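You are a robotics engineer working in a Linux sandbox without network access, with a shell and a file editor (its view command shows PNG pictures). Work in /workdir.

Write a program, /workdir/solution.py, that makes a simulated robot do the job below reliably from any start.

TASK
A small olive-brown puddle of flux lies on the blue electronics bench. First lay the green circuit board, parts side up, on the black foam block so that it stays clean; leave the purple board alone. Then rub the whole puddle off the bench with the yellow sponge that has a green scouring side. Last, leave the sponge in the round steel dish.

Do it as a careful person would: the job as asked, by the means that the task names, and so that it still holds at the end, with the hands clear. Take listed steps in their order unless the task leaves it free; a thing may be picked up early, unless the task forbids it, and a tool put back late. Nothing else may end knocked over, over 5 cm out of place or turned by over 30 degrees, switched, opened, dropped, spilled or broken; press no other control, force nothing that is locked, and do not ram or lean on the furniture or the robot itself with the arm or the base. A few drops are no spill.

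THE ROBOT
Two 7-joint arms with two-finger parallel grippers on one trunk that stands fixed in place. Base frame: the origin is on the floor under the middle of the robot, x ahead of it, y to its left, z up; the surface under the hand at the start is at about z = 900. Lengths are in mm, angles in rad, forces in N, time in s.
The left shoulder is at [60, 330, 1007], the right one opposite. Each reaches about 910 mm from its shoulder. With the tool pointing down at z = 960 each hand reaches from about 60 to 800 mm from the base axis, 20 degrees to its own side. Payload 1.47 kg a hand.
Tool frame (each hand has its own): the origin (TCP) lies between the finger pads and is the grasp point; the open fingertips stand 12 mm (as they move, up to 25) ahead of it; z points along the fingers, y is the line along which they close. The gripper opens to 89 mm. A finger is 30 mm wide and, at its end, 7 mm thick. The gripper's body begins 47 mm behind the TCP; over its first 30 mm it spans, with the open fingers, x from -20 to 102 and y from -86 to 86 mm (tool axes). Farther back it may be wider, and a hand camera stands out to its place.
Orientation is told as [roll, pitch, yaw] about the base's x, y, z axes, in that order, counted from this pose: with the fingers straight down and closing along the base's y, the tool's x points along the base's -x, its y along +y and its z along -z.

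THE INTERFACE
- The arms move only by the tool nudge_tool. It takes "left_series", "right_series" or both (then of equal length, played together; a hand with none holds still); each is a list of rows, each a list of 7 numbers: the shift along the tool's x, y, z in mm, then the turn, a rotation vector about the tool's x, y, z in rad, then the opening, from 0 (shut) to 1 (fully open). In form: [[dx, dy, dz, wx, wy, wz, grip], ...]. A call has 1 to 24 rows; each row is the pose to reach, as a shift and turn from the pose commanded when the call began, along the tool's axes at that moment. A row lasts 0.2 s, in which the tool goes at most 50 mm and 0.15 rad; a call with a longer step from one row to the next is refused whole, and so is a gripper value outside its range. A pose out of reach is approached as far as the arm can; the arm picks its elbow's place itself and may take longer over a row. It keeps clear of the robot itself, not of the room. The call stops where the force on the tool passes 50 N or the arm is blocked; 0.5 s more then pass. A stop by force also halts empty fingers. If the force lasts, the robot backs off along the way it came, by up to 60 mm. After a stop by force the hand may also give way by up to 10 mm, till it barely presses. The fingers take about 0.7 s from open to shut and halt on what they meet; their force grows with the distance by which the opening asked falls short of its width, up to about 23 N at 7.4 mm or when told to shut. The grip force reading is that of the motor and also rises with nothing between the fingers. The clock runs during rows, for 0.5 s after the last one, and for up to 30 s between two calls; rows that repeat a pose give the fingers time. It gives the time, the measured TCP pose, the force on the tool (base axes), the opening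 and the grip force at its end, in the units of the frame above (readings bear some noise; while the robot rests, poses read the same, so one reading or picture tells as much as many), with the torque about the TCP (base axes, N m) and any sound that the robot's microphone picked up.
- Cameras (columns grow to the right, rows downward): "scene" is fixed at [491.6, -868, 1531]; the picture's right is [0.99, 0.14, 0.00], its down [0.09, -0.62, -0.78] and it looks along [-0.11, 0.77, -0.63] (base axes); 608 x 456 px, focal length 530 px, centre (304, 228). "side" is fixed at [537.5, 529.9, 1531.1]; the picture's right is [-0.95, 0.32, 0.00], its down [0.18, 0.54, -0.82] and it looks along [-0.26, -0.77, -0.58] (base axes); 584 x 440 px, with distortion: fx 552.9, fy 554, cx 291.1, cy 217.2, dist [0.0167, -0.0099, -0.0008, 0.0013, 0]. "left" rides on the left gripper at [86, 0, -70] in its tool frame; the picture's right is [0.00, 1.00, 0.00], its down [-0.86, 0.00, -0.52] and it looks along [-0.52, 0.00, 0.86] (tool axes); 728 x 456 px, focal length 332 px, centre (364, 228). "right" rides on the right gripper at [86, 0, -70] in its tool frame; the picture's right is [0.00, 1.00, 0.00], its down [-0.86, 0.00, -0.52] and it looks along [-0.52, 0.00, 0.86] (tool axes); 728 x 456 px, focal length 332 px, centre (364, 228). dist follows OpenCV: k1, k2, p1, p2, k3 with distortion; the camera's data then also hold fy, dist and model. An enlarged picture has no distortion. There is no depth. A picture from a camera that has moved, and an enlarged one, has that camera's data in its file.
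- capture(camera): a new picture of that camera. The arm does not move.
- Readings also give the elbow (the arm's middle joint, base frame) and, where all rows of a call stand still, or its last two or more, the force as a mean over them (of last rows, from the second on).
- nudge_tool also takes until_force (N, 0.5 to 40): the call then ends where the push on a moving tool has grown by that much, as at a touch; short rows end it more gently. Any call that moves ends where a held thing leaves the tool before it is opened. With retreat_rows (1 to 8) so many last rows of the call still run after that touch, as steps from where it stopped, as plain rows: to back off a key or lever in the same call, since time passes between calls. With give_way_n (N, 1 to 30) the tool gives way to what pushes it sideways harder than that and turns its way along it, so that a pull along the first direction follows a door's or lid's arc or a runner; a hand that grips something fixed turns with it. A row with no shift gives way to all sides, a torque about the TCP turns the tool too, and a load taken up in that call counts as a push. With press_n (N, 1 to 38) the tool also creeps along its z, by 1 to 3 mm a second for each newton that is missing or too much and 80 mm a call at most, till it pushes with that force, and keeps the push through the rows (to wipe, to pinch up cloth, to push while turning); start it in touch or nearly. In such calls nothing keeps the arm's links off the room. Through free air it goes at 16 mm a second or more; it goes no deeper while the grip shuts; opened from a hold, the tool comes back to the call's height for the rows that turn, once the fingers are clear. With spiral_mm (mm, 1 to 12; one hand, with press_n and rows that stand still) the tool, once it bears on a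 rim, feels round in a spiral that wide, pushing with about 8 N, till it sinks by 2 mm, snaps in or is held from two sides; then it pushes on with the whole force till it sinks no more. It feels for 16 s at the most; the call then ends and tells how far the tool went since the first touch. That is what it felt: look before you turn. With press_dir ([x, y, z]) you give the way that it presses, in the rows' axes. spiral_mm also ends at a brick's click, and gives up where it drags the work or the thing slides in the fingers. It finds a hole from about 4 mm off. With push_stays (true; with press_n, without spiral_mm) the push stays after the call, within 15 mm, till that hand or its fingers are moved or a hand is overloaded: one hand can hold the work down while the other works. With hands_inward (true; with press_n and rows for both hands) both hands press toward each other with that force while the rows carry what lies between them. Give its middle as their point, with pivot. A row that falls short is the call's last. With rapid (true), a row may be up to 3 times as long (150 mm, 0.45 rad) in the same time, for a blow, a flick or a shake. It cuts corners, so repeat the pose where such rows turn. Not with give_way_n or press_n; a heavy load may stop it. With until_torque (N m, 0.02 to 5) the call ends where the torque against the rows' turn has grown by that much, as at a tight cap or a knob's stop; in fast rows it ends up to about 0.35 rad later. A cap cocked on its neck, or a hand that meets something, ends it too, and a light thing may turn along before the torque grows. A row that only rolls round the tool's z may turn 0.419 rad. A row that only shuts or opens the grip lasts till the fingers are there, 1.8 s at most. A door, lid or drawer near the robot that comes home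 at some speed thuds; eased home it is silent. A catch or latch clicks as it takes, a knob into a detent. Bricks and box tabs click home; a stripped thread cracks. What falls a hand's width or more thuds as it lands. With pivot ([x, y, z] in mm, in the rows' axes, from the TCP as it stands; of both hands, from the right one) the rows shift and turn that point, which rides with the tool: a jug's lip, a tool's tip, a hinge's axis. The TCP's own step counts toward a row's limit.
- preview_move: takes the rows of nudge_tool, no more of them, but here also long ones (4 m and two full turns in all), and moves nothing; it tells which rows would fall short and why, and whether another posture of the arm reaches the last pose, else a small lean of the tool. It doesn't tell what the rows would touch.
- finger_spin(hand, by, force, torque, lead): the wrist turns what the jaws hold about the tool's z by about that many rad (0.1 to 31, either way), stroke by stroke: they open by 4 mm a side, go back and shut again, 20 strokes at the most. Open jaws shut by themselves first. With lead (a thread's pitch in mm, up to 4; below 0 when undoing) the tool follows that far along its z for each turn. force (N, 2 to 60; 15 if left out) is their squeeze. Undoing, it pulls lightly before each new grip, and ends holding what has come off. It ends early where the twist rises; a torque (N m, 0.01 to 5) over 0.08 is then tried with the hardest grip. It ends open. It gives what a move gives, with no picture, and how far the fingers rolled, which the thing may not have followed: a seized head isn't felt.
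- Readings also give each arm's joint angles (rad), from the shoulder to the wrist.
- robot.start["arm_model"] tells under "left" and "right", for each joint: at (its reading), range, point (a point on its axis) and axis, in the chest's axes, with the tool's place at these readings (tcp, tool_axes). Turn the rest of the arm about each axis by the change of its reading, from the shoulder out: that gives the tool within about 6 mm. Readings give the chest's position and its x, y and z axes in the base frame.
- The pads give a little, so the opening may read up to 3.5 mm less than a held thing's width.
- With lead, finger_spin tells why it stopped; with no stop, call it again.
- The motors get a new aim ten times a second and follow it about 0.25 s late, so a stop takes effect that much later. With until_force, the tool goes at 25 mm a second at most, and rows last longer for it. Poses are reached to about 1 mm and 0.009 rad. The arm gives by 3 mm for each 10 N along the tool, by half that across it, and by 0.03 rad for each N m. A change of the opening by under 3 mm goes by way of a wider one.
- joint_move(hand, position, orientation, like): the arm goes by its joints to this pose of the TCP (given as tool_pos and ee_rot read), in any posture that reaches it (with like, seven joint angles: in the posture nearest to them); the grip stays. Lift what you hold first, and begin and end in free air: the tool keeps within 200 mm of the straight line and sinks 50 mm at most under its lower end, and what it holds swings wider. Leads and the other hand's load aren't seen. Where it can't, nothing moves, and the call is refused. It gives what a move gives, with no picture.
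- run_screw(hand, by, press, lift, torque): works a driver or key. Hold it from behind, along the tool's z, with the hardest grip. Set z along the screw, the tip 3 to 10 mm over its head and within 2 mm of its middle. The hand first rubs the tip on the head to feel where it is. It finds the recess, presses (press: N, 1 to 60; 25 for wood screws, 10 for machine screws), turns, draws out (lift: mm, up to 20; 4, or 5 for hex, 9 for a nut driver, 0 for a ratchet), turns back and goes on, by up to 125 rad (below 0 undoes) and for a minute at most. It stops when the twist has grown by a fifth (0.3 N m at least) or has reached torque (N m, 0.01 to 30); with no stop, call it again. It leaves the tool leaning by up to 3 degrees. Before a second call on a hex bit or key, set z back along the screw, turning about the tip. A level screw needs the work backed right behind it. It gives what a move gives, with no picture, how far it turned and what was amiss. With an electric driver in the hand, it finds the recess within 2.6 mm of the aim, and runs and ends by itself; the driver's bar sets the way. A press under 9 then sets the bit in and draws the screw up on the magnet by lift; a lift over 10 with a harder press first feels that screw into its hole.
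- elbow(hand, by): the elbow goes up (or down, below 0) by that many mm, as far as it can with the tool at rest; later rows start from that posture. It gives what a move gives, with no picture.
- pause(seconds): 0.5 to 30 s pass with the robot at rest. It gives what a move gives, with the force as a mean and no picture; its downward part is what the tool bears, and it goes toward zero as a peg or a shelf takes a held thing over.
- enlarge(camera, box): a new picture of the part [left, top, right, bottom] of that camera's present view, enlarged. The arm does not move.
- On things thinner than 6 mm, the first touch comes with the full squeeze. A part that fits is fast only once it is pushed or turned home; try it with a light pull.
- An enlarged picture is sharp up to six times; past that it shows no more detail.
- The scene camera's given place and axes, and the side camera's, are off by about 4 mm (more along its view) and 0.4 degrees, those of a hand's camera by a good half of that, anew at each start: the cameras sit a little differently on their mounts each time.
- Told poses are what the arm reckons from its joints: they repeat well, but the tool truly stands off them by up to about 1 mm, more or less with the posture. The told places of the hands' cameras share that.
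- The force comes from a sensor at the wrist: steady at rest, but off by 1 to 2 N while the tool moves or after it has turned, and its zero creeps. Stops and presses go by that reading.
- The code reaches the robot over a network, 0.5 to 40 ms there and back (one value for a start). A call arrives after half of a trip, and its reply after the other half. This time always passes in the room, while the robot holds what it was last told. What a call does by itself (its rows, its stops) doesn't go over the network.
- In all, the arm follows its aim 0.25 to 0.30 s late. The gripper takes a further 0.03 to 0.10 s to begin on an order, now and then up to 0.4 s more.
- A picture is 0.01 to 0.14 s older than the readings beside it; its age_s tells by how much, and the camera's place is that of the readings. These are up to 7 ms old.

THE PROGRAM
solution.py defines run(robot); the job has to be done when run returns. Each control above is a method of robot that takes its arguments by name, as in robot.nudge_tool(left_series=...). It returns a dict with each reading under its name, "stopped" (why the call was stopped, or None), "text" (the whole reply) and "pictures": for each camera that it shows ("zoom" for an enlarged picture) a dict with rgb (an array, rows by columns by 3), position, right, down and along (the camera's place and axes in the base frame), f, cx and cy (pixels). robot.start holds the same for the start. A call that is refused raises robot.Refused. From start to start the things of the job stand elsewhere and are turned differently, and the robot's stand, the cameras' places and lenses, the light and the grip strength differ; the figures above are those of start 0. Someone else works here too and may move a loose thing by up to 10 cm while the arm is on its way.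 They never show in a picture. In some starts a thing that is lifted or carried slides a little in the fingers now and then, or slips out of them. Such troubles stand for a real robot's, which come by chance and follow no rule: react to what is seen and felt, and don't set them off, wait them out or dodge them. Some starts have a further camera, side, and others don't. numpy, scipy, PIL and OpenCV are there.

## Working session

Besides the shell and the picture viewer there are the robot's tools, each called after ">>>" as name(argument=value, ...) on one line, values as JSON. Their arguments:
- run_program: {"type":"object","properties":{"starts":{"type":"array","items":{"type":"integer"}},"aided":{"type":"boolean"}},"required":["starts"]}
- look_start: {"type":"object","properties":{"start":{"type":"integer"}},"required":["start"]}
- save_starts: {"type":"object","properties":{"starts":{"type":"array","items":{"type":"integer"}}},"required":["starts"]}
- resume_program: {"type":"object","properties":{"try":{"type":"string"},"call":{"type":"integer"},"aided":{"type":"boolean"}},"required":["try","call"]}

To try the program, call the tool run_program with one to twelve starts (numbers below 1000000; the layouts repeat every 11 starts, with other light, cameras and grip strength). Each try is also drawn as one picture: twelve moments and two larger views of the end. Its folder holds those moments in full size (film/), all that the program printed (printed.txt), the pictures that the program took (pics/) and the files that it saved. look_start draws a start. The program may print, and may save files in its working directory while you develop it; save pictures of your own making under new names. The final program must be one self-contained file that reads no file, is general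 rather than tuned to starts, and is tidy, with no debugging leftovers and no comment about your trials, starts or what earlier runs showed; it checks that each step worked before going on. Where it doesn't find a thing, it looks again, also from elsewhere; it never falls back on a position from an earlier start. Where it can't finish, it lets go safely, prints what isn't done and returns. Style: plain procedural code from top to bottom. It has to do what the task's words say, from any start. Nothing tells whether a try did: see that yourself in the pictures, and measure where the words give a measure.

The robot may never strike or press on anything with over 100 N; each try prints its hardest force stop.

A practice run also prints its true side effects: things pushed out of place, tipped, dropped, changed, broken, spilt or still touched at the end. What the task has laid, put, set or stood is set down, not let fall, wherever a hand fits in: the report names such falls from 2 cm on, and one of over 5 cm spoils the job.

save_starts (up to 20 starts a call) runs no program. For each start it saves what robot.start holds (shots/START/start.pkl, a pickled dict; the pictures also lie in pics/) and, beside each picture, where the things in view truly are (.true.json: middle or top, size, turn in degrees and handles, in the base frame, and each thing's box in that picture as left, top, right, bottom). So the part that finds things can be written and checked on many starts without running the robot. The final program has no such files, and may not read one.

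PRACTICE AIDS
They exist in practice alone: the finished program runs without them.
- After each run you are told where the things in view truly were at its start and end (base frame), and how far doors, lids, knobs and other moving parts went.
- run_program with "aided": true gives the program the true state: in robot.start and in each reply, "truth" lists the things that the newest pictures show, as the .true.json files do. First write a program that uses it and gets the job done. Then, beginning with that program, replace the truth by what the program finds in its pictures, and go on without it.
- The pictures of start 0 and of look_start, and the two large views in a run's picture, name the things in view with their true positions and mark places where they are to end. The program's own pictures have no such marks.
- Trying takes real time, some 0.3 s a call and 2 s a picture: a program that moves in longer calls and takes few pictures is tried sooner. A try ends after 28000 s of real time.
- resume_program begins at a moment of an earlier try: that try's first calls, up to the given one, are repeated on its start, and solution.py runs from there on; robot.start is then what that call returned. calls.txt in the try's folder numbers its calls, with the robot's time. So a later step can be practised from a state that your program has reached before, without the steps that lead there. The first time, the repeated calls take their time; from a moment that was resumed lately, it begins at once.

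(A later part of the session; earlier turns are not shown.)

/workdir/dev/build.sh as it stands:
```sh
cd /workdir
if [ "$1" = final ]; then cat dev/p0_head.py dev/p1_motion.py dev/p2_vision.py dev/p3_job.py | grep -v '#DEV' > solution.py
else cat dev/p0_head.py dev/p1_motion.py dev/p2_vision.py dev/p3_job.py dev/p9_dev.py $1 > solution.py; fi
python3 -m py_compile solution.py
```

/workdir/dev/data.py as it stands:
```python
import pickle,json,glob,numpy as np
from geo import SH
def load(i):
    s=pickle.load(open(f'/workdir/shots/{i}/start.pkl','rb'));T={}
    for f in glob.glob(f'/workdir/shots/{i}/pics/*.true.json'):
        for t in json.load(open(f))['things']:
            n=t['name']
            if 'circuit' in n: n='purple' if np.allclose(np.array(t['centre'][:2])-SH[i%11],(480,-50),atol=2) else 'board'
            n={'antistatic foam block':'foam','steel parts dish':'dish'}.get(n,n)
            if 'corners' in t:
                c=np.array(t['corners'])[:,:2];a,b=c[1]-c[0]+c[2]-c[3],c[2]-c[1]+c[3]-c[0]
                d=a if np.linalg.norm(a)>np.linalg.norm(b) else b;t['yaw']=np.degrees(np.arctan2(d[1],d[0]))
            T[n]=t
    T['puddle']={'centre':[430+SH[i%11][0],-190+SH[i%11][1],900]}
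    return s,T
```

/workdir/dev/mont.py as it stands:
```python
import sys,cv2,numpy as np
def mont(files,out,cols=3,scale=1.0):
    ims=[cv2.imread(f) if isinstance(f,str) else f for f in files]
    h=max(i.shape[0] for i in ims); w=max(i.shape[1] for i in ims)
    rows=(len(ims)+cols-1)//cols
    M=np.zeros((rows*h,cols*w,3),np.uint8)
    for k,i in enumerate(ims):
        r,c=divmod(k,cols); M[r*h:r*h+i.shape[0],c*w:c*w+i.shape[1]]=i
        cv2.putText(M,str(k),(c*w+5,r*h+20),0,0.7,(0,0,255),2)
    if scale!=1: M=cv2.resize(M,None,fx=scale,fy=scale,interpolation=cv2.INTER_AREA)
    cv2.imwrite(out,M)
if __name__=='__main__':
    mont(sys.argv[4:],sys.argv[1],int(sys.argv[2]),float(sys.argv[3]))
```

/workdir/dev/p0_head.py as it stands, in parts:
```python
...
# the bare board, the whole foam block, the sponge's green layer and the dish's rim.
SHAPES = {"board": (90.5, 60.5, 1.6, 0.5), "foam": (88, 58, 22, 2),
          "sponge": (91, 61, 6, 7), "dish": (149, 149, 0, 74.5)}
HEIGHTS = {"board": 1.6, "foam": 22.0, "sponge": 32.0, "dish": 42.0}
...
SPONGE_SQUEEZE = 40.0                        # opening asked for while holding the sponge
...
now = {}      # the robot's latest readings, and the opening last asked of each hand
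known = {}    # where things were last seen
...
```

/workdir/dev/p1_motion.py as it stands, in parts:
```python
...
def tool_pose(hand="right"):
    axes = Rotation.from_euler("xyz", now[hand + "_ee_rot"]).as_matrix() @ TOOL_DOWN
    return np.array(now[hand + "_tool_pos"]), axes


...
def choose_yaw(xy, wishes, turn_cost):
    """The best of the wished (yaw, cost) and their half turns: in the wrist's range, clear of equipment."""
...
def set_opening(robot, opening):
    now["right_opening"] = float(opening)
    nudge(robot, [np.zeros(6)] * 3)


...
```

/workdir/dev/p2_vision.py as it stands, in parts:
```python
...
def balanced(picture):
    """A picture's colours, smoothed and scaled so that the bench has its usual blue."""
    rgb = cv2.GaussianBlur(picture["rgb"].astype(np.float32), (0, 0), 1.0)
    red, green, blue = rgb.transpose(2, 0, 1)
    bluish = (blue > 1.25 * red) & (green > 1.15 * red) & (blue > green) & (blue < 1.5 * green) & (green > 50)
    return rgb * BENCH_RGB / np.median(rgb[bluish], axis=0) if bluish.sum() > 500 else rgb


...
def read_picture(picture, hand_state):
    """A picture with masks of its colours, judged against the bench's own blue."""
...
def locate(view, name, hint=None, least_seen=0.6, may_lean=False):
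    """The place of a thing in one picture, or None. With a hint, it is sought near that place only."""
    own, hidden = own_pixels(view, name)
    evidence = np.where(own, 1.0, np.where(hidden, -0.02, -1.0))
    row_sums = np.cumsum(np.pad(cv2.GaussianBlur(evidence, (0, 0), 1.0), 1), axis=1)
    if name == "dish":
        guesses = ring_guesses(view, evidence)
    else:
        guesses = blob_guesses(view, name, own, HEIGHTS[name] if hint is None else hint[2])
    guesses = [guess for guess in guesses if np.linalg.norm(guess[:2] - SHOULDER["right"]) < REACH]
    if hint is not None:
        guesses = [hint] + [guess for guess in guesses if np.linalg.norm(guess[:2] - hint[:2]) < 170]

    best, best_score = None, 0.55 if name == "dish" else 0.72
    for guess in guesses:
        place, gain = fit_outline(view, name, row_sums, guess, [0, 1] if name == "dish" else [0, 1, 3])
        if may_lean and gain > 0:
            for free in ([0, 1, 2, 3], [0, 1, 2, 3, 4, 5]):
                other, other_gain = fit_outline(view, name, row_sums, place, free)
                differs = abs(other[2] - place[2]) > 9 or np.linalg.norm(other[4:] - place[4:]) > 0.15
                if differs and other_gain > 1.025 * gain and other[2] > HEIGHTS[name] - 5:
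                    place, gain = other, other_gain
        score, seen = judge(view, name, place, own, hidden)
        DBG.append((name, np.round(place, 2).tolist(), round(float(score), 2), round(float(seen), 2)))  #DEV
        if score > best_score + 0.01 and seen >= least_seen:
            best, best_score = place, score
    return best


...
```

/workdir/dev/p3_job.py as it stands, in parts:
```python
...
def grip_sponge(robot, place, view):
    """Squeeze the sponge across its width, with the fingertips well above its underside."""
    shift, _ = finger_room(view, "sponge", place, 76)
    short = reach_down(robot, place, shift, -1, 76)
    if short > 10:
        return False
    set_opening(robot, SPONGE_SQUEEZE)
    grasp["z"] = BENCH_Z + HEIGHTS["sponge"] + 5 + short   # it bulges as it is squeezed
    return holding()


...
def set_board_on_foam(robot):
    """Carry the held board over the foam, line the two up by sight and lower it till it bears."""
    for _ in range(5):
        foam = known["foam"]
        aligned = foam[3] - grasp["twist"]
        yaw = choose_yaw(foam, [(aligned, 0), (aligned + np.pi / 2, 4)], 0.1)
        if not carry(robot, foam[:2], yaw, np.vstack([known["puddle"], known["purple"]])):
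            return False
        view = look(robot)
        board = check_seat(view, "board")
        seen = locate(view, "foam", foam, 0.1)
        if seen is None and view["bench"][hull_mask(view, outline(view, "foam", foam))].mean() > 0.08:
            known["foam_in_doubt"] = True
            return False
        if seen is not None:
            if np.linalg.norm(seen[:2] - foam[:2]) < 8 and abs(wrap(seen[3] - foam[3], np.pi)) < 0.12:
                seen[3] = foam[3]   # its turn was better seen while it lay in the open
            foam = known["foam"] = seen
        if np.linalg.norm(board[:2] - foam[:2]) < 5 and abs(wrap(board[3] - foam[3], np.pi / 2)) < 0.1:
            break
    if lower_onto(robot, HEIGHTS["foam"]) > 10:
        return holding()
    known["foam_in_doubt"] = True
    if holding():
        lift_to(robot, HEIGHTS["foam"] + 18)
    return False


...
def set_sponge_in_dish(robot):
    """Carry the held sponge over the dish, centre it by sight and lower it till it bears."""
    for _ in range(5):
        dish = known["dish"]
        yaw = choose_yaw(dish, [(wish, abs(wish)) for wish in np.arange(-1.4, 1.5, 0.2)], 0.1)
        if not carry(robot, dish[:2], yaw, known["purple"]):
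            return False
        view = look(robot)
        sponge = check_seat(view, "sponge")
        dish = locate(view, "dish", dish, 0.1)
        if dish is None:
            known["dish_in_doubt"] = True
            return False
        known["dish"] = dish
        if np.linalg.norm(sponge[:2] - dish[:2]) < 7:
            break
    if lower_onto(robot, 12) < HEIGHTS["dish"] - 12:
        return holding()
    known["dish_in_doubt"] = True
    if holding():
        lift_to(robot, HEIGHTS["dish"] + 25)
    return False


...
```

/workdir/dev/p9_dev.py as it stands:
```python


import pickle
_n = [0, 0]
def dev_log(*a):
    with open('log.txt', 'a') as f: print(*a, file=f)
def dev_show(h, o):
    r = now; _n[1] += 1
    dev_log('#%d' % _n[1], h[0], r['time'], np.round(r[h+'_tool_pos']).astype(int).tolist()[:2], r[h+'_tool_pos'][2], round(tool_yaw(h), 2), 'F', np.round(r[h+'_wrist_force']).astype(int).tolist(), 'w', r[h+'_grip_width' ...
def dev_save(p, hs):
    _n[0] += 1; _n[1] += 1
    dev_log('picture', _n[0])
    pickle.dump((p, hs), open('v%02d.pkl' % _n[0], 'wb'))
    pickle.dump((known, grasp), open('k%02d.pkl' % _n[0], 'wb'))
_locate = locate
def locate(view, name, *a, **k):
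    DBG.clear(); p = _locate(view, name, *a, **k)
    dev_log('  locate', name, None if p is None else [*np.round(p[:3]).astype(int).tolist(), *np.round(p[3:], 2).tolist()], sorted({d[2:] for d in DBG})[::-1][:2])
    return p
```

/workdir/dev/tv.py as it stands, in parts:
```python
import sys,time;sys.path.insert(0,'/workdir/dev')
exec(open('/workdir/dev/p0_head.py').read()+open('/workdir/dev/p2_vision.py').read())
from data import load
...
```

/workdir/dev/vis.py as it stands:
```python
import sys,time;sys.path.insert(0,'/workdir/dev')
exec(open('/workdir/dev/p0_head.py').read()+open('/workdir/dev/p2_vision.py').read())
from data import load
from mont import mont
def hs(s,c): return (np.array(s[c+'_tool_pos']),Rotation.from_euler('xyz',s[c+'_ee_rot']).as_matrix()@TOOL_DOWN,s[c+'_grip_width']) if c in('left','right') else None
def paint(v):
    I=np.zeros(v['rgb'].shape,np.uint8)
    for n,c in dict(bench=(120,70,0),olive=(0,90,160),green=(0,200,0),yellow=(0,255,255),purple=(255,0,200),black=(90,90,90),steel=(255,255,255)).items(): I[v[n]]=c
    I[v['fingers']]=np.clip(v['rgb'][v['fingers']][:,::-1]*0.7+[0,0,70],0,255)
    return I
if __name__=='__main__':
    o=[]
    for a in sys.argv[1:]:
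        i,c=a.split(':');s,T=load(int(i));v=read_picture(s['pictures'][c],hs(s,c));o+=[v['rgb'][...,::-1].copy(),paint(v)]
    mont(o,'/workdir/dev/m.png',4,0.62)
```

```bash
cd /workdir && python3 - <<'E'
p='dev/p0_head.py';s=open(p).read()
s=s.replace('(90.5, 60.5, 1.6, 0.5)','(91, 61, 1.6, 0.5)').replace('(91, 61, 6, 7)','(91, 61, 10, 7)');open(p,'w').write(s)
p='dev/p2_vision.py';s=open(p).read()
s=s.replace('abs(other[2] - place[2]) > 9','abs(other[2] - place[2]) > 6');open(p,'w').write(s)
p='dev/p3_job.py';s=open(p).read()
s=s.replace('''    set_opening(robot, SPONGE_SQUEEZE)
''','''    set_opening(robot, SPONGE_SQUEEZE)
    if now["right_grip_force"] < 8:
        set_opening(robot, SPONGE_SQUEEZE - 4)
''')
s=s.replace('''    for _ in range(5):
        dish = known["dish"]
        yaw = choose_yaw(dish, [(wish, abs(wish)) for wish in np.arange(-1.4, 1.5, 0.2)], 0.1)
''','''    ahead, leftward = known["dish"][:2] - tool_pose()[0][:2]
    lengthwise = np.arctan2(leftward, ahead)
    yaw = choose_yaw(known["dish"], [(lengthwise + off, abs(off)) for off in np.arange(-1.4, 1.5, 0.2)], 0.3)
    for _ in range(5):
        dish = known["dish"]
''').replace('np.linalg.norm(sponge[:2] - dish[:2]) < 7','np.linalg.norm(sponge[:2] - dish[:2]) < 5')
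open(p,'w').write(s)
E
cd dev; OMP_NUM_THREADS=1 python3 t8.py | cut -d'|' -f2; cd ..; grep -B3 -A1 'locate dish' runs/009_start{6,7,8,9,10}/log.txt | grep -E '#.* 9[89].\.' | cut -c1-120; grep -A2 warmth runs/009_start{6,8,10}/log.txt | grep '#' | cut -c1-110
```

```text
 [0.1, -0.2, -0.0] [1.6, 0.1, 1.3]
 [-0.6, 0.2, -0.9] [1.7, -0.1, -0.0]
 [-0.1, 1.1, -0.3] [1.3, -0.4, 1.7]
 [-0.4, -0.4, 0.2] [1.9, 0.0, 0.3]
 [-0.0, -0.3, -0.9] [1.4, -0.5, 0.9]
 [0.3, -0.2, -0.0] [1.7, -0.6, 0.5]
 [0.3, 0.2, -0.4] [1.7, 0.5, -0.3]
 [-0.0, 0.5, 0.8] [0.9, 0.1, 1.3]
 [-0.5, -0.1, 0.0] [1.6, -0.0, 0.9]
 [-0.6, 0.3, -0.5] [0.7, 0.3, 1.1]
runs/009_start6/log.txt-#53 r 97.1 [623, -214] 991.0 -0.2 F [0, 0, 0] w 41.7 8 q -2.9 
runs/009_start7/log.txt-#52 r 93.4 [619, -97] 991.2 -5.49 F [0, 0, -1] w 42.8 7 q 2.7 
runs/009_start8/log.txt-#151 r 295.9 [581, -252] 991.5 -1.19 F [0, 0, 0] w 41.1 5 q -1.9 
runs/009_start9/log.txt-#58 r 102.6 [599, -107] 989.7 -5.49 F [-1, 0, 0] w 42.5 8 q 2.4 
runs/009_start10/log.txt-#68 r 119.6 [576, -180] 990.2 -5.68 F [0, 0, 0] w 42.0 8 q 2.9 
runs/009_start6/log.txt-#49 r 93.1 [492, -312] 991.2 -0.4 F [0, 0, 0] w 41.7 7 q -2.6 
runs/009_start6/log.txt-#51 r 94.6 [520, -324] 991.2 -0.4 F [0, 0, 0] w 41.7 8 q -2.7 
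runs/009_start6/log.txt-#53 r 97.1 [623, -214] 991.0 -0.2 F [0, 0, 0] w 41.7 8 q -2.9 
runs/009_start8/log.txt-#147 r 292.0 [447, -317] 991.1 -0.4 F [0, 0, 0] w 41.1 5 q -2.6 
runs/009_start8/log.txt-#149 r 293.5 [475, -329] 990.6 -0.4 F [0, 0, 0] w 41.1 5 q -2.7 
runs/009_start8/log.txt-#151 r 295.9 [581, -252] 991.5 -1.19 F [0, 0, 0] w 41.1 5 q -1.9 
runs/009_start10/log.txt-#64 r 115.8 [426, -192] 989.8 -5.49 F [0, 0, -1] w 42.0 8 q 2.6 
runs/009_start10/log.txt-#66 r 117.3 [445, -170] 989.2 -5.49 F [0, 0, 0] w 42.0 7 q 2.7 
runs/009_start10/log.txt-#68 r 119.6 [576, -180] 990.2 -5.68 F [0, 0, 0] w 42.0 8 q 2.9 
```

```bash
cd /workdir && bash dev/build.sh
```

```text
(no output)
```

>>> run_program(starts=[0,1,8,11,12,14])

```text
start 0: the program ran to its end; ended at 106 s after 61 calls; force stops 0; side effects: none; picture: runs/010_start0/film.png
truly, at the start (base frame, mm): unsoldered circuit board middle [342.0, -114.0, 909.0], turned -96.0 degrees; antistatic foam block middle [380.0, 80.0, 911.0]; sponge middle [484.0, -448.0, 916.0]; parts dish top [599.0, -29.0, 914.0], turned -93.0 degrees; reflow plate start key middle [465.0, 165.0, 955.0], slid to -0.0 (shut 0.0, open 4.0); unsoldered circuit board middle [480.0, -50.0, 909.0], turned 90.0 degrees; steel parts dish middle [599.0, -29.0, 921.0], turned -93.0 degrees; reflow plate lid middle [569.0, 250.0, 1020.0], turned to -0.0 degrees (shut 0.0, open 95.0); blue battery link shrink sleeve middle [372.0, -510.0, 909.0], slid to -0.0 (shut 0.0, open 40.0); crimped battery link middle [370.0, -550.0, 908.0], turned 87.0 degrees; hot air stand power switch middle [693.0, -280.0, 970.0], turned to 0.0 degrees (shut 0.0, open 90.0); hot air stand heat dial middle [693.0, -360.0, 975.0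], turned to 0.0 degrees (shut 0.0, open 180.0)
truly, at the end (base frame, mm): unsoldered circuit board middle [379.0, 82.0, 931.0], turned -99.0 degrees; antistatic foam block middle [380.0, 80.0, 911.0]; sponge middle [598.0, -26.0, 930.0]; parts dish top [599.0, -29.0, 914.0], turned -93.0 degrees; unsoldered circuit board middle [480.0, -50.0, 909.0], turned 90.0 degrees; reflow plate start key middle [465.0, 165.0, 955.0], slid to -0.0 (shut 0.0, open 4.0); steel parts dish middle [599.0, -29.0, 921.0], turned -93.0 degrees; reflow plate lid middle [569.0, 250.0, 1020.0], turned to -0.0 degrees (shut 0.0, open 95.0); calculator middle [510.0, 520.0, 910.0], turned -100.0 degrees; hot air stand power switch middle [693.0, -280.0, 970.0], turned to 0.0 degrees (shut 0.0, open 90.0)
truly, parts that move: reflow plate start key slides from 0 (shut) to 4 (open) mm: -0 at the start, -0 to -0 on the way, -0 at the end; reflow plate lid turns from 0 (shut) to 95 (open) degrees: -0 at the start, -0 to -0 on the way, -0 at the end; blue battery link shrink sleeve slides from 0 (shut) to 40 (open) mm: -0 at the start, -0 to -0 on the way, -0 at the end; hot air stand power switch turns from 0 (shut) to 90 (open) degrees: 0 at the start, 0 to 0 on the way, 0 at the end; hot air stand heat dial turns from 0 (shut) to 180 (open) degrees: 0 at the start, 0 to 0 on the way, 0 at the end; lug crimper ram slides from 0 (shut) to 57 (open) mm: -0 at the start, -0 to -0 on the way, -0 at the end
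Done: lay the green board on the foam
Done: rub off the puddle
Done: leave the sponge in the dish

start 1: the program ran to its end; ended at 111 s after 60 calls; force stops 0; side effects: none; picture: runs/010_start1/film.png
truly, at the start (base frame, mm): unsoldered circuit board middle [312.0, -107.0, 909.0], turned -147.0 degrees; antistatic foam block middle [330.0, 30.0, 911.0]; sponge middle [445.0, -486.0, 916.0]; parts dish top [571.0, -14.0, 914.0], turned -70.0 degrees; reflow plate start key middle [415.0, 115.0, 955.0], slid to -0.0 (shut 0.0, open 4.0); unsoldered circuit board middle [430.0, -100.0, 909.0], turned 90.0 degrees; reflow plate lid middle [519.0, 200.0, 1020.0], turned to -0.0 degrees (shut 0.0, open 95.0); steel parts dish middle [571.0, -14.0, 921.0], turned -70.0 degrees; blue battery link shrink sleeve middle [322.0, -560.0, 909.0], slid to -0.0 (shut 0.0, open 40.0); crimped battery link middle [320.0, -600.0, 908.0], turned 87.0 degrees; hot air stand heat dial middle [643.0, -410.0, 975.0], turned to 0.0 degrees (shut 0.0, open 180.0); hot air stand power switch middle [643.0, -330.0, 970.0], turned to 0.0 degrees (shut 0.0, open 90.0); strip fuse middle [745.0, 32.0, 908.0], turned 179.0 degrees; bin of fuses middle [770.0, 0.0, 937.0], turned -90.0 degrees; pliers middle [602.0, -723.0, 908.0], turned 160.0 degrees; bin of relays middle [770.0, -120.0, 937.0], turned -90.0 degrees
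truly, at the end (base frame, mm): unsoldered circuit board middle [330.0, 32.0, 931.0], turned 83.0 degrees; antistatic foam block middle [330.0, 30.0, 911.0]; sponge middle [572.0, -15.0, 930.0]; parts dish top [571.0, -14.0, 914.0], turned -70.0 degrees; reflow plate start key middle [415.0, 115.0, 955.0], slid to -0.0 (shut 0.0, open 4.0); unsoldered circuit board middle [430.0, -100.0, 909.0], turned 90.0 degrees; reflow plate lid middle [519.0, 200.0, 1020.0], turned to -0.0 degrees (shut 0.0, open 95.0); steel parts dish middle [571.0, -14.0, 921.0], turned -70.0 degrees; calculator middle [460.0, 470.0, 910.0], turned -100.0 degrees; label printer print key middle [510.0, 680.0, 1035.0], slid to -0.0 (shut 0.0, open 4.0); strip fuse middle [745.0, 32.0, 908.0], turned 179.0 degrees
truly, parts that move: reflow plate start key slides from 0 (shut) to 4 (open) mm: -0 at the start, -0 to -0 on the way, -0 at the end; reflow plate lid turns from 0 (shut) to 95 (open) degrees: -0 at the start, -0 to -0 on the way, -0 at the end; blue battery link shrink sleeve slides from 0 (shut) to 40 (open) mm: -0 at the start, -0 to -0 on the way, -0 at the end; hot air stand heat dial turns from 0 (shut) to 180 (open) degrees: 0 at the start, 0 to 0 on the way, 0 at the end; hot air stand power switch turns from 0 (shut) to 90 (open) degrees: 0 at the start, 0 to 0 on the way, 0 at the end; label printer print key slides from 0 (shut) to 4 (open) mm: -0 at the start, -0 to -0 on the way, -0 at the end; lug crimper ram slides from 0 (shut) to 57 (open) mm: -0 at the start, -0 to -0 on the way, -0 at the end
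Done: lay the green board on the foam
Done: rub off the puddle
Done: leave the sponge in the dish

start 8: the program ran to its end; ended at 109 s after 60 calls; force stops 0; side effects: none; picture: runs/010_start8/film.png
truly, at the start (base frame, mm): unsoldered circuit board middle [307.0, -127.0, 909.0], turned 53.0 degrees; antistatic foam block middle [330.0, -20.0, 911.0]; sponge middle [415.0, -563.0, 916.0]; parts dish top [576.0, -248.0, 914.0], turned 162.0 degrees; reflow plate start key middle [415.0, 65.0, 955.0], slid to -0.0 (shut 0.0, open 4.0); unsoldered circuit board middle [430.0, -150.0, 909.0], turned 90.0 degrees; reflow plate lid middle [519.0, 150.0, 1020.0], turned to -0.0 degrees (shut 0.0, open 95.0); blue battery link shrink sleeve middle [322.0, -610.0, 909.0], slid to -0.0 (shut 0.0, open 40.0); steel parts dish middle [576.0, -248.0, 921.0], turned 162.0 degrees; crimped battery link middle [320.0, -650.0, 908.0], turned 87.0 degrees; strip fuse middle [745.0, -18.0, 908.0], turned 179.0 degrees; hot air stand heat dial middle [643.0, -460.0, 975.0], turned to 0.0 degrees (shut 0.0, open 180.0); hot air stand power switch middle [643.0, -380.0, 970.0], turned to 0.0 degrees (shut 0.0, open 90.0); bin of fuses middle [770.0, -50.0, 937.0], turned -90.0 degrees; bin of relays middle [770.0, -170.0, 937.0], turned -90.0 degrees
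truly, at the end (base frame, mm): unsoldered circuit board middle [330.0, -17.0, 931.0], turned 83.0 degrees; antistatic foam block middle [330.0, -20.0, 911.0]; sponge middle [573.0, -248.0, 930.0]; parts dish top [576.0, -248.0, 914.0], turned 162.0 degrees; unsoldered circuit board middle [430.0, -150.0, 909.0], turned 90.0 degrees; steel parts dish middle [576.0, -248.0, 921.0], turned 162.0 degrees; hot air stand power switch middle [643.0, -380.0, 970.0], turned to 0.0 degrees (shut 0.0, open 90.0); calculator middle [460.0, 420.0, 910.0], turned -100.0 degrees; hot air stand heat dial middle [643.0, -460.0, 975.0], turned to 0.0 degrees (shut 0.0, open 180.0); reflow plate start key middle [415.0, 65.0, 955.0], slid to -0.0 (shut 0.0, open 4.0); reflow plate lid middle [519.0, 150.0, 1020.0], turned to -0.0 degrees (shut 0.0, open 95.0)
truly, parts that move: reflow plate start key slides from 0 (shut) to 4 (open) mm: -0 at the start, -0 to -0 on the way, -0 at the end; reflow plate lid turns from 0 (shut) to 95 (open) degrees: -0 at the start, -0 to -0 on the way, -0 at the end; blue battery link shrink sleeve slides from 0 (shut) to 40 (open) mm: -0 at the start, -0 to -0 on the way, -0 at the end; hot air stand heat dial turns from 0 (shut) to 180 (open) degrees: 0 at the start, 0 to 0 on the way, 0 at the end; hot air stand power switch turns from 0 (shut) to 90 (open) degrees: 0 at the start, 0 to 0 on the way, 0 at the end; lug crimper ram slides from 0 (shut) to 57 (open) mm: -0 at the start, -0 to -0 on the way, -0 at the end; drivers drawer slides from 0 (shut) to 396 (open) mm: 0 at the start, 0 to 0 on the way, 0 at the end; tapes drawer slides from 0 (shut) to 396 (open) mm: 0 at the start, 0 to 0 on the way, 0 at the end
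Done: lay the green board on the foam
Done: rub off the puddle
Done: leave the sponge in the dish

start 11: the program ran to its end; ended at 102 s after 59 calls; force stops 0; side effects: none; picture: runs/010_start11/film.png
truly, at the start (base frame, mm): unsoldered circuit board middle [342.0, -114.0, 909.0], turned -96.0 degrees; antistatic foam block middle [380.0, 80.0, 911.0]; sponge middle [484.0, -448.0, 916.0]; parts dish top [599.0, -29.0, 914.0], turned -93.0 degrees; reflow plate start key middle [465.0, 165.0, 955.0], slid to -0.0 (shut 0.0, open 4.0); unsoldered circuit board middle [480.0, -50.0, 909.0], turned 90.0 degrees; reflow plate lid middle [569.0, 250.0, 1020.0], turned to -0.0 degrees (shut 0.0, open 95.0); steel parts dish middle [599.0, -29.0, 921.0], turned -93.0 degrees; blue battery link shrink sleeve middle [372.0, -510.0, 909.0], slid to -0.0 (shut 0.0, open 40.0); crimped battery link middle [370.0, -550.0, 908.0], turned 87.0 degrees; hot air stand power switch middle [693.0, -280.0, 970.0], turned to 0.0 degrees (shut 0.0, open 90.0); strip fuse middle [795.0, 82.0, 908.0], turned 179.0 degrees
truly, at the end (base frame, mm): unsoldered circuit board middle [384.0, 84.0, 930.0], turned -101.0 degrees; antistatic foam block middle [383.0, 81.0, 911.0]; sponge middle [600.0, -26.0, 930.0]; parts dish top [599.0, -29.0, 914.0], turned -93.0 degrees; unsoldered circuit board middle [480.0, -50.0, 909.0], turned 90.0 degrees; reflow plate start key middle [465.0, 165.0, 955.0], slid to -0.0 (shut 0.0, open 4.0); steel parts dish middle [599.0, -29.0, 921.0], turned -93.0 degrees; reflow plate lid middle [569.0, 250.0, 1020.0], turned to -0.0 degrees (shut 0.0, open 95.0); calculator middle [510.0, 520.0, 910.0], turned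 -100.0 degrees; hot air stand power switch middle [693.0, -280.0, 970.0], turned to 0.0 degrees (shut 0.0, open 90.0)
truly, parts that move: reflow plate start key slides from 0 (shut) to 4 (open) mm: -0 at the start, -0 to -0 on the way, -0 at the end; reflow plate lid turns from 0 (shut) to 95 (open) degrees: -0 at the start, -0 to -0 on the way, -0 at the end; blue battery link shrink sleeve slides from 0 (shut) to 40 (open) mm: -0 at the start, -0 to -0 on the way, -0 at the end; hot air stand power switch turns from 0 (shut) to 90 (open) degrees: 0 at the start, 0 to 0 on the way, 0 at the end; hot air stand heat dial turns from 0 (shut) to 180 (open) degrees: 0 at the start, 0 to 0 on the way, 0 at the end; lug crimper ram slides from 0 (shut) to 57 (open) mm: -0 at the start, -0 to -0 on the way, -0 at the end; drivers drawer slides from 0 (shut) to 396 (open) mm: 0 at the start, 0 to 0 on the way, 0 at the end
Done: lay the green board on the foam
Done: rub off the puddle
Done: leave the sponge in the dish

start 12: the program ran to its end; ended at 103 s after 56 calls; force stops 0; side effects: none; picture: runs/010_start12/film.png
truly, at the start (base frame, mm): unsoldered circuit board middle [312.0, -107.0, 909.0], turned -147.0 degrees; antistatic foam block middle [330.0, 30.0, 911.0]; sponge middle [445.0, -486.0, 916.0]; parts dish top [571.0, -14.0, 914.0], turned -70.0 degrees; reflow plate start key middle [415.0, 115.0, 955.0], slid to -0.0 (shut 0.0, open 4.0); reflow plate lid middle [519.0, 200.0, 1020.0], turned to -0.0 degrees (shut 0.0, open 95.0); unsoldered circuit board middle [430.0, -100.0, 909.0], turned 90.0 degrees; steel parts dish middle [571.0, -14.0, 921.0], turned -70.0 degrees; hot air stand power switch middle [643.0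, -330.0, 970.0], turned to 0.0 degrees (shut 0.0, open 90.0); blue battery link shrink sleeve middle [322.0, -560.0, 909.0], slid to -0.0 (shut 0.0, open 40.0); hot air stand heat dial middle [643.0, -410.0, 975.0], turned to 0.0 degrees (shut 0.0, open 180.0); crimped battery link middle [320.0, -600.0, 908.0], turned 87.0 degrees; strip fuse middle [745.0, 33.0, 908.0], turned 179.0 degrees; bin of fuses middle [770.0, 0.0, 937.0], turned -90.0 degrees
truly, at the end (base frame, mm): unsoldered circuit board middle [331.0, 32.0, 931.0], turned 83.0 degrees; antistatic foam block middle [330.0, 30.0, 911.0]; sponge middle [574.0, -17.0, 930.0]; parts dish top [571.0, -14.0, 914.0], turned -70.0 degrees; reflow plate start key middle [415.0, 115.0, 955.0], slid to -0.0 (shut 0.0, open 4.0); unsoldered circuit board middle [430.0, -100.0, 909.0], turned 90.0 degrees; reflow plate lid middle [519.0, 200.0, 1020.0], turned to -0.0 degrees (shut 0.0, open 95.0); steel parts dish middle [571.0, -14.0, 921.0], turned -70.0 degrees; calculator middle [460.0, 470.0, 910.0], turned -100.0 degrees; label printer print key middle [510.0, 680.0, 1035.0], slid to -0.0 (shut 0.0, open 4.0); strip fuse middle [745.0, 33.0, 908.0], turned 179.0 degrees
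truly, parts that move: reflow plate start key slides from 0 (shut) to 4 (open) mm: -0 at the start, -0 to -0 on the way, -0 at the end; reflow plate lid turns from 0 (shut) to 95 (open) degrees: -0 at the start, -0 to -0 on the way, -0 at the end; hot air stand power switch turns from 0 (shut) to 90 (open) degrees: 0 at the start, 0 to 0 on the way, 0 at the end; blue battery link shrink sleeve slides from 0 (shut) to 40 (open) mm: -0 at the start, -0 to -0 on the way, -0 at the end; hot air stand heat dial turns from 0 (shut) to 180 (open) degrees: 0 at the start, 0 to 0 on the way, 0 at the end; label printer print key slides from 0 (shut) to 4 (open) mm: -0 at the start, -0 to -0 on the way, -0 at the end; drivers drawer slides from 0 (shut) to 396 (open) mm: 0 at the start, 0 to 0 on the way, 0 at the end
Done: lay the green board on the foam
Done: rub off the puddle
Done: leave the sponge in the dish

start 14: the program ran to its end; ended at 181 s after 106 calls; force stops 0; side effects: none; picture: runs/010_start14/film.png
truly, at the start (base frame, mm): unsoldered circuit board middle [335.0, -119.0, 909.0], turned 77.0 degrees; antistatic foam block middle [380.0, 30.0, 911.0]; sponge middle [462.0, -392.0, 916.0]; parts dish top [614.0, -160.0, 914.0], turned -83.0 degrees; reflow plate start key middle [465.0, 115.0, 955.0], slid to -0.0 (shut 0.0, open 4.0); blue battery link shrink sleeve middle [372.0, -560.0, 909.0], slid to -0.0 (shut 0.0, open 40.0); reflow plate lid middle [569.0, 200.0, 1020.0], turned to -0.0 degrees (shut 0.0, open 95.0); unsoldered circuit board middle [480.0, -100.0, 909.0], turned 90.0 degrees; crimped battery link middle [370.0, -600.0, 908.0], turned 87.0 degrees; hot air stand heat dial middle [693.0, -410.0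, 975.0], turned to 0.0 degrees (shut 0.0, open 180.0); hot air stand power switch middle [693.0, -330.0, 970.0], turned to 0.0 degrees (shut 0.0, open 90.0); steel parts dish middle [614.0, -160.0, 921.0], turned -83.0 degrees; pliers middle [652.0, -722.0, 908.0], turned 160.0 degrees; strip fuse middle [795.0, 33.0, 908.0], turned 179.0 degrees
truly, at the end (base frame, mm): unsoldered circuit board middle [380.0, 33.0, 931.0], turned 84.0 degrees; antistatic foam block middle [380.0, 30.0, 911.0]; sponge middle [611.0, -158.0, 930.0]; parts dish top [614.0, -160.0, 914.0], turned -83.0 degrees; unsoldered circuit board middle [480.0, -100.0, 909.0], turned 90.0 degrees; steel parts dish middle [614.0, -160.0, 921.0], turned -83.0 degrees; reflow plate start key middle [465.0, 115.0, 955.0], slid to -0.0 (shut 0.0, open 4.0); calculator middle [510.0, 470.0, 910.0], turned -100.0 degrees; hot air stand power switch middle [693.0, -330.0, 970.0], turned to 0.0 degrees (shut 0.0, open 90.0); reflow plate lid middle [569.0, 200.0, 1020.0], turned to -0.0 degrees (shut 0.0, open 95.0); label printer print key middle [560.0, 680.0, 1035.0], slid to -0.0 (shut 0.0, open 4.0); hot air stand heat dial middle [693.0, -410.0, 975.0], turned to 0.0 degrees (shut 0.0, open 180.0)
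truly, parts that move: reflow plate start key slides from 0 (shut) to 4 (open) mm: -0 at the start, -0 to -0 on the way, -0 at the end; blue battery link shrink sleeve slides from 0 (shut) to 40 (open) mm: -0 at the start, -0 to -0 on the way, -0 at the end; reflow plate lid turns from 0 (shut) to 95 (open) degrees: -0 at the start, -0 to -0 on the way, -0 at the end; hot air stand heat dial turns from 0 (shut) to 180 (open) degrees: 0 at the start, 0 to 0 on the way, 0 at the end; hot air stand power switch turns from 0 (shut) to 90 (open) degrees: 0 at the start, 0 to 0 on the way, 0 at the end; label printer print key slides from 0 (shut) to 4 (open) mm: -0 at the start, -0 to -0 on the way, -0 at the end
The board didn't get to the foam; looking for it again.
The board didn't get to the foam; looking for it again.
Done: lay the green board on the foam
Done: rub off the puddle
Done: leave the sponge in the dish
```

```bash
cd /workdir; sed -n '4,100p' runs/010_start14/log.txt | cut -c1-110 | grep -v ^camera; echo; for s in 0 1 11; do grep -E 'locate (board|foam)' runs/010_start$s/log.txt | cut -c1-100; echo; done; sed -n '18,34p' runs/010_start11/log.txt | grep '^#' | cut -c1-100
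```

```text
#3 r 6.2 [329, -433] 1180.7 -6.28 F [0, 0, 0] w 88.8 0 q 2.4 
#4 r 7.8 [330, -434] 1180.0 -4.55 F [0, -2, -1] w 88.8 0 q 0.9 
#5 r 9.3 [330, -433] 1179.7 -2.83 F [0, -2, -1] w 88.8 0 q -0.7 
#6 r 10.9 [330, -433] 1180.2 -1.1 F [0, -1, -1] w 88.8 0 q -2.2 
#7 r 13.7 [293, -120] 1179.6 -0.01 F [0, 0, 0] w 88.8 0 q -2.5 
picture 1
  locate board [334, -118, 2, 1.35, 0.0, 0.0] [(0.95, 1.03), (0.0, 1.04)]
  locate foam [379, 30, 22, 1.43, 0.0, 0.0] [(0.86, 1.04), (0.86, 1.03)]
  locate sponge [459, -390, 32, 1.67, 0.0, 0.0] [(0.9, 1.03), (0.89, 1.03)]
  locate dish [607, -160, 42, 0.0, 0.0, 0.0] [(0.92, 0.93), (0.0, 0.82)]
#9 r 18.5 [335, -118] 1040.0 -1.79 F [0, -2, 0] w 88.8 0 q -0.9 
#10 r 20.0 [334, -118] 975.2 -1.79 F [0, -2, -1] w 88.8 0 q -0.9 
picture 2
  locate board [335, -118, 2, 1.34, 0.0, 0.0] [(0.98, 1.01)]
room [0.0, 0.0, 0.0, 0.0, 0.0]
#12 r 21.8 [335, -119] 956.1 -1.8 F [0, -2, 0] w 72.9 0 q -0.9 
#13 r 24.0 [334, -118] 924.0 -1.8 F [0, 0, 0] w 72.9 0 q -0.8 4 
#14 r 25.5 [335, -118] 923.0 -1.8 F [-1, 0, 2] w 72.9 0 q -0.8 3 the force on the tool ch
#15 r 26.8 [336, -118] 923.7 -1.8 F [0, 0, 2] w 66.0 1 q -0.9 
#16 r 28.5 [335, -118] 919.9 -1.8 F [-2, 0, 2] w 66.0 0 q -0.9 4 the force on the tool ch
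#17 r 30.1 [335, -117] 922.7 -1.79 F [-3, 0, 6] w 50.4 2 q -0.9 
#18 r 32.1 [335, -117] 922.9 -1.79 F [0, 0, 0] w 72.9 0 q -0.9 
#19 r 33.3 [335, -118] 950.4 -1.79 F [0, 0, 0] w 72.9 0 q -0.9 
#20 r 34.9 [335, -119] 1059.2 -1.79 F [0, 0, 0] w 72.9 0 q -0.9 
#21 r 36.4 [335, -117] 1060.3 -1.79 F [0, 0, 0] w 88.8 0 q -0.9 
picture 3
  locate board [393, -191, 2, -1.78, 0.0, 0.0] [(0.87, 1.02)]
foam showing 0
  locate foam None [(0.0, 0.0)]
#23 r 38.4 [392, -192] 1039.8 -1.79 F [0, 0, 0] w 88.8 0 q -1.0 
#24 r 40.0 [393, -190] 975.3 -1.78 F [0, 0, 0] w 88.8 0 q -1.1 
picture 4
  locate board [393, -192, 2, -1.79, 0.0, 0.0] [(0.89, 1.02), (0.89, 1.01)]
room [9.0, 0.0, 93.0, 0.0, 175.0]
#26 r 41.8 [401, -155] 960.4 -1.79 F [0, 0, 0] w 46.0 0 q -1.0 
#27 r 44.5 [401, -156] 929.0 -1.8 F [0, 0, 1] w 46.0 0 q -0.9 4 the force on the tool ch
#28 r 46.3 [401, -156] 930.9 -1.8 F [-1, 0, 5] w 28.1 28 q -0.9 
#29 r 48.1 [401, -156] 967.5 -1.8 F [0, 0, 0] w 28.1 28 q -1.0 
#30 r 49.7 [384, -101] 966.7 -1.77 F [0, 0, 0] w 28.1 28 q -0.8 
#31 r 52.0 [384, 68] 968.4 -1.72 F [0, 0, 0] w 28.1 28 q -0.5 
picture 5
  locate board [380, 19, 44, -1.61, 0.24, -0.04] [(0.95, 0.55), (0.95, 0.51)]
  locate foam [380, 32, 22, 1.46, 0.0, 0.0] [(0.9, 0.31)]
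#33 r 54.3 [390, 80] 968.1 -1.82 F [0, 0, -1] w 28.1 28 q -0.3 
picture 6
  locate board [380, 23, 38, -1.79, 0.2, -0.05] [(0.96, 0.55), (0.96, 0.54)]
  locate foam [381, 32, 22, 1.45, 0.0, 0.0] [(0.86, 0.16), (0.73, 0.51)]
#35 r 56.4 [387, 90] 967.9 -1.74 F [0, 0, 0] w 28.1 28 q -0.4 
picture 7
  locate board [379, 34, 39, -1.71, 0.21, -0.04] [(0.98, 0.57), (0.98, 0.55)]
  locate foam [273, 167, 22, 1.56, 0.0, 0.0] [(0.79, 0.48), (0.74, 0.08)]
#37 r 59.9 [273, 225] 968.6 -1.61 F [0, 0, 0] w 28.1 28 q -0.2 
picture 8
  locate board [270, 132, 12, -1.69, 0.12, 0.11] [(0.94, 0.77), (0.94, 0.76)]
  locate foam None [(0.0, 1.01), (0.0, 0.57)]
#39 r 61.7 [266, 260] 968.4 -1.49 F [0, 0, -1] w 28.1 28 q -0.2 
picture 9
  locate board [265, 203, 40, 1.42, 0.22, 0.01] [(0.95, 0.57), (0.93, 0.48)]
  locate foam None [(0.0, 1.01), (0.0, 0.5)]
#41 r 63.4 [266, 260] 957.7 -1.49 F [0, 0, 0] w 28.1 28 q -0.2 3.5 
#42 r 67.1 [266, 259] 936.1 -1.49 F [0, 0, 0] w 28.1 28 q -0.2 3 
#43 r 68.7 [266, 260] 969.5 -1.49 F [0, 0, 0] w 28.1 28 q -0.2 
#44 r 73.3 [401, -156] 967.5 -1.49 F [0, 0, 0] w 28.1 28 q -1.3 
#45 r 75.5 [401, -156] 935.5 -1.49 F [0, 0, 0] w 28.1 28 q -1.3 3.5 
#46 r 77.1 [401, -156] 930.9 -1.49 F [0, 0, 0] w 28.1 28 q -1.3 3 the force on the tool ch
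#47 r 78.5 [401, -156] 930.9 -1.49 F [0, 0, 0] w 46.0 0 q -1.3 
#48 r 79.7 [400, -156] 960.8 -1.49 F [0, 0, 0] w 46.0 0 q -1.3 
#49 r 81.2 [400, -156] 1060.7 -1.5 F [0, 0, 0] w 46.0 0 q -1.3 
#50 r 82.6 [401, -212] 1059.2 -1.49 F [0, 0, 0] w 88.8 0 q -1.4 
picture 10
  locate board [404, -191, 2, -1.48, 0.0, 0.0] [(0.87, 1.02), (0.86, 1.03)]
foam showing 0
  locate foam None [(0.0, 0.0)]
#52 r 86.0 [273, 168] 1060.0 -1.49 F [0, 0, 0] w 88.8 0 q -0.3 
picture 11
  locate foam [380, 32, 22, 1.46, 0.0, 0.0] [(0.9, 0.7), (0.78, 0.51)]
#54 r 89.0 [404, -192] 1039.2 -1.48 F [0, 0, 0] w 88.8 0 q -1.4 
#55 r 90.6 [404, -191] 975.2 -1.48 F [0, 0, 0] w 88.8 0 q -1.4 
picture 12
  locate board [404, -193, 2, -1.5, 0.0, 0.0] [(0.87, 1.02)]
room [0.0, 0.0, 0.0, 0.0, 0.0]
#57 r 92.3 [404, -192] 956.5 -1.49 F [0, 0, 0] w 72.9 0 q -1.3 
#58 r 94.7 [404, -193] 924.3 -1.5 F [0, 0, 0] w 72.9 0 q -1.4 4 
#59 r 96.9 [404, -193] 918.0 -1.5 F [0, 0, 1] w 72.9 0 q -1.4 3 the force on the tool ch
#60 r 97.6 [404, -193] 919.1 -1.5 F [0, 0, 0] w 72.9 0 q -1.4 
#61 r 99.0 [404, -192] 921.5 -1.49 F [-2, -1, 4] w 60.0 25 q -1.3 
#62 r 100.8 [404, -192] 959.9 -1.5 F [0, 0, 0] w 60.0 25 q -1.4 
#63 r 102.4 [386, -136] 959.3 -1.55 F [0, 0, 0] w 60.0 25 q -1.2 
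#64 r 104.7 [379, 32] 959.8 -1.68 F [0, 0, 0] w 60.0 25 q -0.6 
picture 13

  locate board [341, -112, 2, 1.46, 0.0, 0.0] [(0.93, 1.03), (0.93, 1.02)]
  locate foam [379, 84, 22, 1.39, 0.0, 0.0] [(0.88, 0.19), (0.87, 0.17)]
  locate board [342, -114, 2, 1.46, 0.0, 0.0] [(0.98, 1.01)]
  locate board [378, 84, 39, -1.72, 0.0, 0.0] [(0.94, 0.9)]
  locate foam None [(0.58, 0.6), (0.0, 0.7)]
  locate board [380, 84, 23, 1.42, 0.0, 0.0] [(0.97, 1.02)]

  locate board [313, -107, 2, 0.58, 0.0, 0.0] [(0.94, 1.03), (0.0, 1.04)]
  locate foam [330, 29, 22, 1.45, 0.0, 0.0] [(0.89, 1.03), (0.0, 0.87)]
  locate board [313, -107, 2, 0.57, 0.0, 0.0] [(0.98, 1.02), (0.98, 1.01)]
  locate board [328, 31, 39, -1.7, 0.0, 0.0] [(0.98, 0.98)]
  locate foam [329, 31, 22, 1.42, 0.0, 0.0] [(0.98, 0.18), (0.86, 0.62)]
  locate board [331, 32, 24, 1.44, 0.0, 0.0] [(0.97, 1.02)]

  locate board [346, -114, 2, 1.47, 0.0, 0.0] [(0.93, 1.03), (0.0, 1.04)]
  locate foam [383, 81, 22, 1.4, 0.0, 0.0] [(0.93, 0.19), (0.87, 0.17)]
  locate board [343, -118, 2, 1.46, 0.0, 0.0] [(0.99, 1.01), (0.99, 1.0)]
  locate board [384, 81, 31, -1.71, 0.0, 0.0] [(0.96, 0.97), (0.96, 0.96)]
  locate foam None [(0.56, 0.55), (0.0, 0.66)]
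  locate board [385, 83, 26, 4.55, 0.0, 0.0] [(0.97, 1.01), (0.96, 1.02)]

#9 r 16.5 [339, -154] 928.5 -1.69 F [0, 0, 2] w 46.4 0 q -0.8 4 
#10 r 17.8 [339, -154] 930.3 -1.69 F [-2, 1, 4] w 28.1 28 q -0.8 
#11 r 19.6 [339, -155] 966.3 -1.69 F [0, 0, 0] w 28.1 28 q -0.8 
#12 r 22.3 [376, 45] 967.3 -1.74 F [0, 0, 0] w 28.1 28 q -0.5 
#14 r 24.0 [377, 44] 957.1 -1.74 F [0, 0, 1] w 28.1 28 q -0.5 3.5 
#15 r 25.5 [377, 44] 955.1 -1.74 F [0, 0, 2] w 28.1 28 q -0.5 3 the force on the tool ch
#16 r 26.9 [376, 45] 954.4 -1.74 F [0, 0, 0] w 46.1 0 q -0.5 
#17 r 28.0 [376, 44] 985.1 -1.74 F [0, 0, 0] w 46.1 0 q -0.5 
#18 r 29.3 [376, 44] 1059.5 -1.74 F [0, 0, 0] w 46.1 0 q -0.5 
#19 r 30.7 [383, 80] 1059.8 -1.74 F [0, 0, 0] w 88.4 0 q -0.5 
```

```bash
cd /workdir && export OMP_NUM_THREADS=1; grep -E 'room|camera' runs/010_start11/log.txt | head -5; cd dev; cat > rv.py <<'E'
import sys,pickle
from vis import *
o=[]
for n in sys.argv[1:]:
    if '_' in n: d=n;continue
    p,h=pickle.load(open(f'/workdir/runs/{d}/v{int(n.rstrip("m")):02d}.pkl','rb'))
    I=paint(read_picture(p,h)) if n.endswith('m') else p['rgb'][...,::-1].copy()
    cv2.putText(I,d+' pic '+n,(40,22),0,0.7,(0,255,255),2);o.append(I)
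mont(o,'/workdir/dev/m.png',3 if len(o)!=4 else 2,0.62)
E
python3 rv.py 010_start14 3 7 7m 010_start11 2m 3 3m
```

```text
camera [ 14.5 -10.  -12.5] [22.08]
camera [15.2 -7.1 -6.3] [48.39]
camera [14.3 -6.8 -5. ] [47.74]
room [210.0, 176.0, 237.0, 144.0, 268.0]
camera [14.4 -6.9 -5.3] [48.65]
```

View /workdir/dev/m.png

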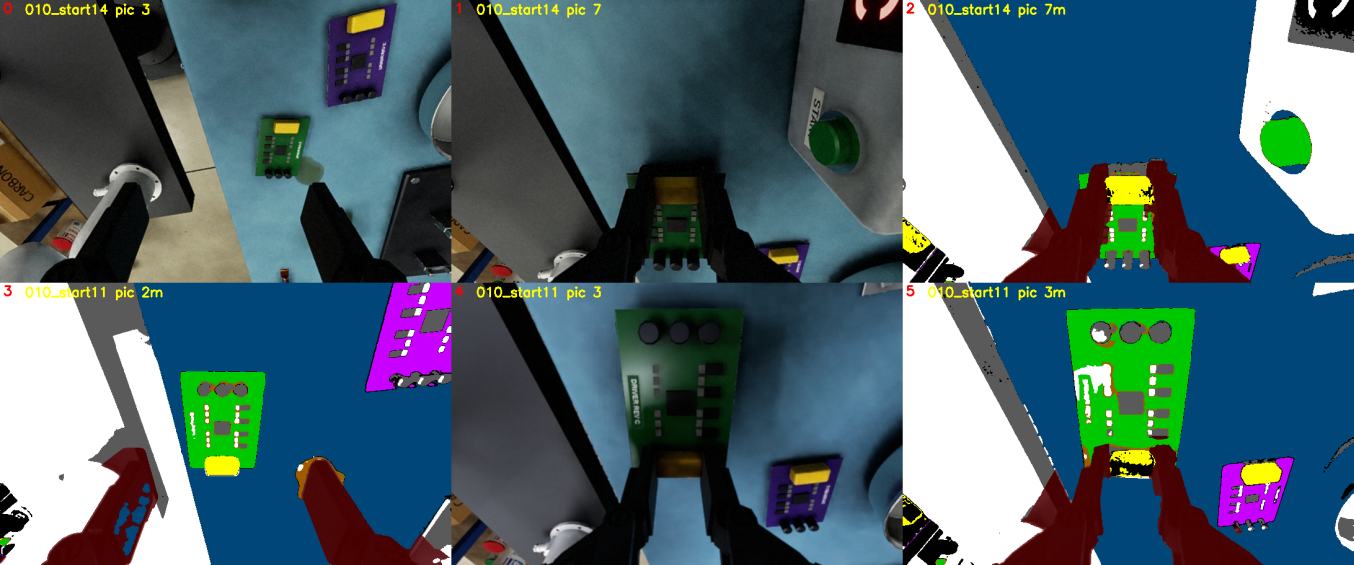

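```bash
cd /workdir/dev && export OMP_NUM_THREADS=1; python3 - <<'E'
import pickle
from vis import *
s,T=load(11);o=[];B=0
for p in [s['pictures']['right']]+[pickle.load(open(f'/workdir/runs/010_start11/v{n:02d}.pkl','rb'))[0] for n in (1,2,4)]:
    b=balanced(p);B=np.maximum(B,b.max(2))
    o.append(np.vstack([np.clip(b[230:380,160:570,::-1]*1.5,0,255).astype(np.uint8),np.repeat(((B[230:380,160:570]>70)*255).astype(np.uint8)[...,None],3,2)]))
mont(o,'/workdir/dev/m.png',4,1)
E
for d in ../runs/010_*; do echo $d $(grep camera $d/log.txt | head -4 | cut -c7-); done
```

```text
../runs/010_start0 [ 1.3 -2.3 -0.6] [1.44] [ 6.3 -4.3 -2.9] [16.49] [-0.8 -2.2 0.9] [0.08] [-1. -2.2 0.9] [0.15]
../runs/010_start1 [ 31.3 -0.3 -46. ] [4.53] [-0.3 1.9 4.6] [0.03] [-0.2 1.3 4.6] [0.04] [0.5 3.1 4.5] [0.03]
../runs/010_start11 [ 14.5 -10. -12.5] [22.08] [15.2 -7.1 -6.3] [48.39] [14.3 -6.8 -5. ] [47.74] [14.4 -6.9 -5.3] [48.65]
../runs/010_start12 [ 12.4 -8.6 -17. ] [36.26] [10.8 -4.6 -8. ] [0.32] [-0.6 1.5 3.9] [0.01] [0.5 2.8 3.4] [0.]
../runs/010_start14 [ 39.2 -0.2 -44.5] [5.01] [3.8 0.5 2.7] [0.01] [ 3.5 -0.4 2.2] [0.03] [3.4 0. 2.4] [0.03]
../runs/010_start8 [-0.2 1.6 7.2] [0.03] [-0.1 1.7 7.1] [0.] [-1.3 2.4 7.5] [0.01] [-1.3 1.8 7.2] [0.04]
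```

View /workdir/dev/m.png

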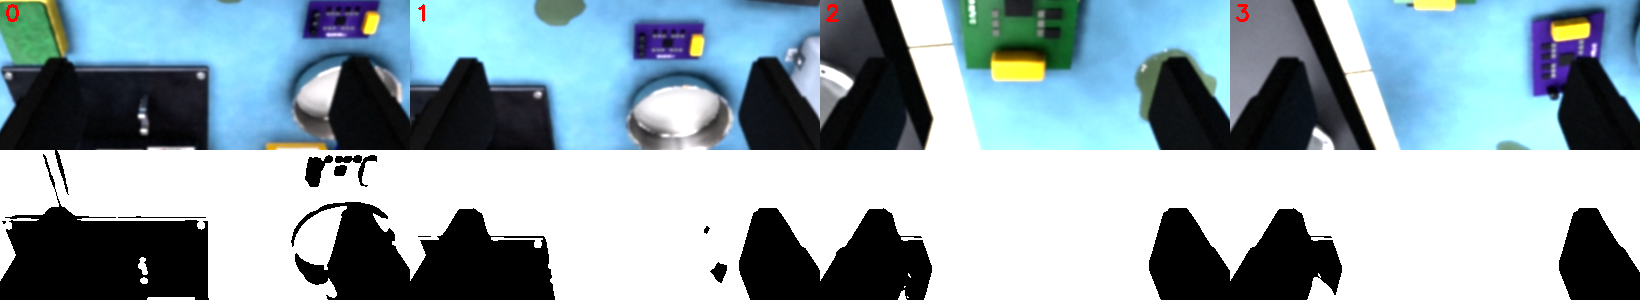

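```bash
cd /workdir/dev && ls ../runs/010_start14/film && python3 - <<'E'
import cv2,glob
from mont import mont
f=sorted(glob.glob('/workdir/runs/010_start14/film/*'))
o=[cv2.imread(x) for x in f[:8]];print(o[0].shape)
mont(o,'/workdir/dev/m.png',4,0.75)
E
sed -n 12,19p ../runs/010_start14/calls.txt | cut -c1-260
```

```text
00_0s.png
01_14s.png
02_32s.png
03_45s.png
04_56s.png
05_73s.png
06_86s.png
07_105s.png
08_118s.png
09_134s.png
10_162s.png
11_181s.png
(400, 640, 3)
12 21.8 s nudge_tool
13 24.0 s nudge_tool
14 25.5 s nudge_tool
15 26.8 s nudge_tool
16 28.5 s nudge_tool
17 30.1 s nudge_tool
18 32.1 s nudge_tool
19 33.3 s nudge_tool
```

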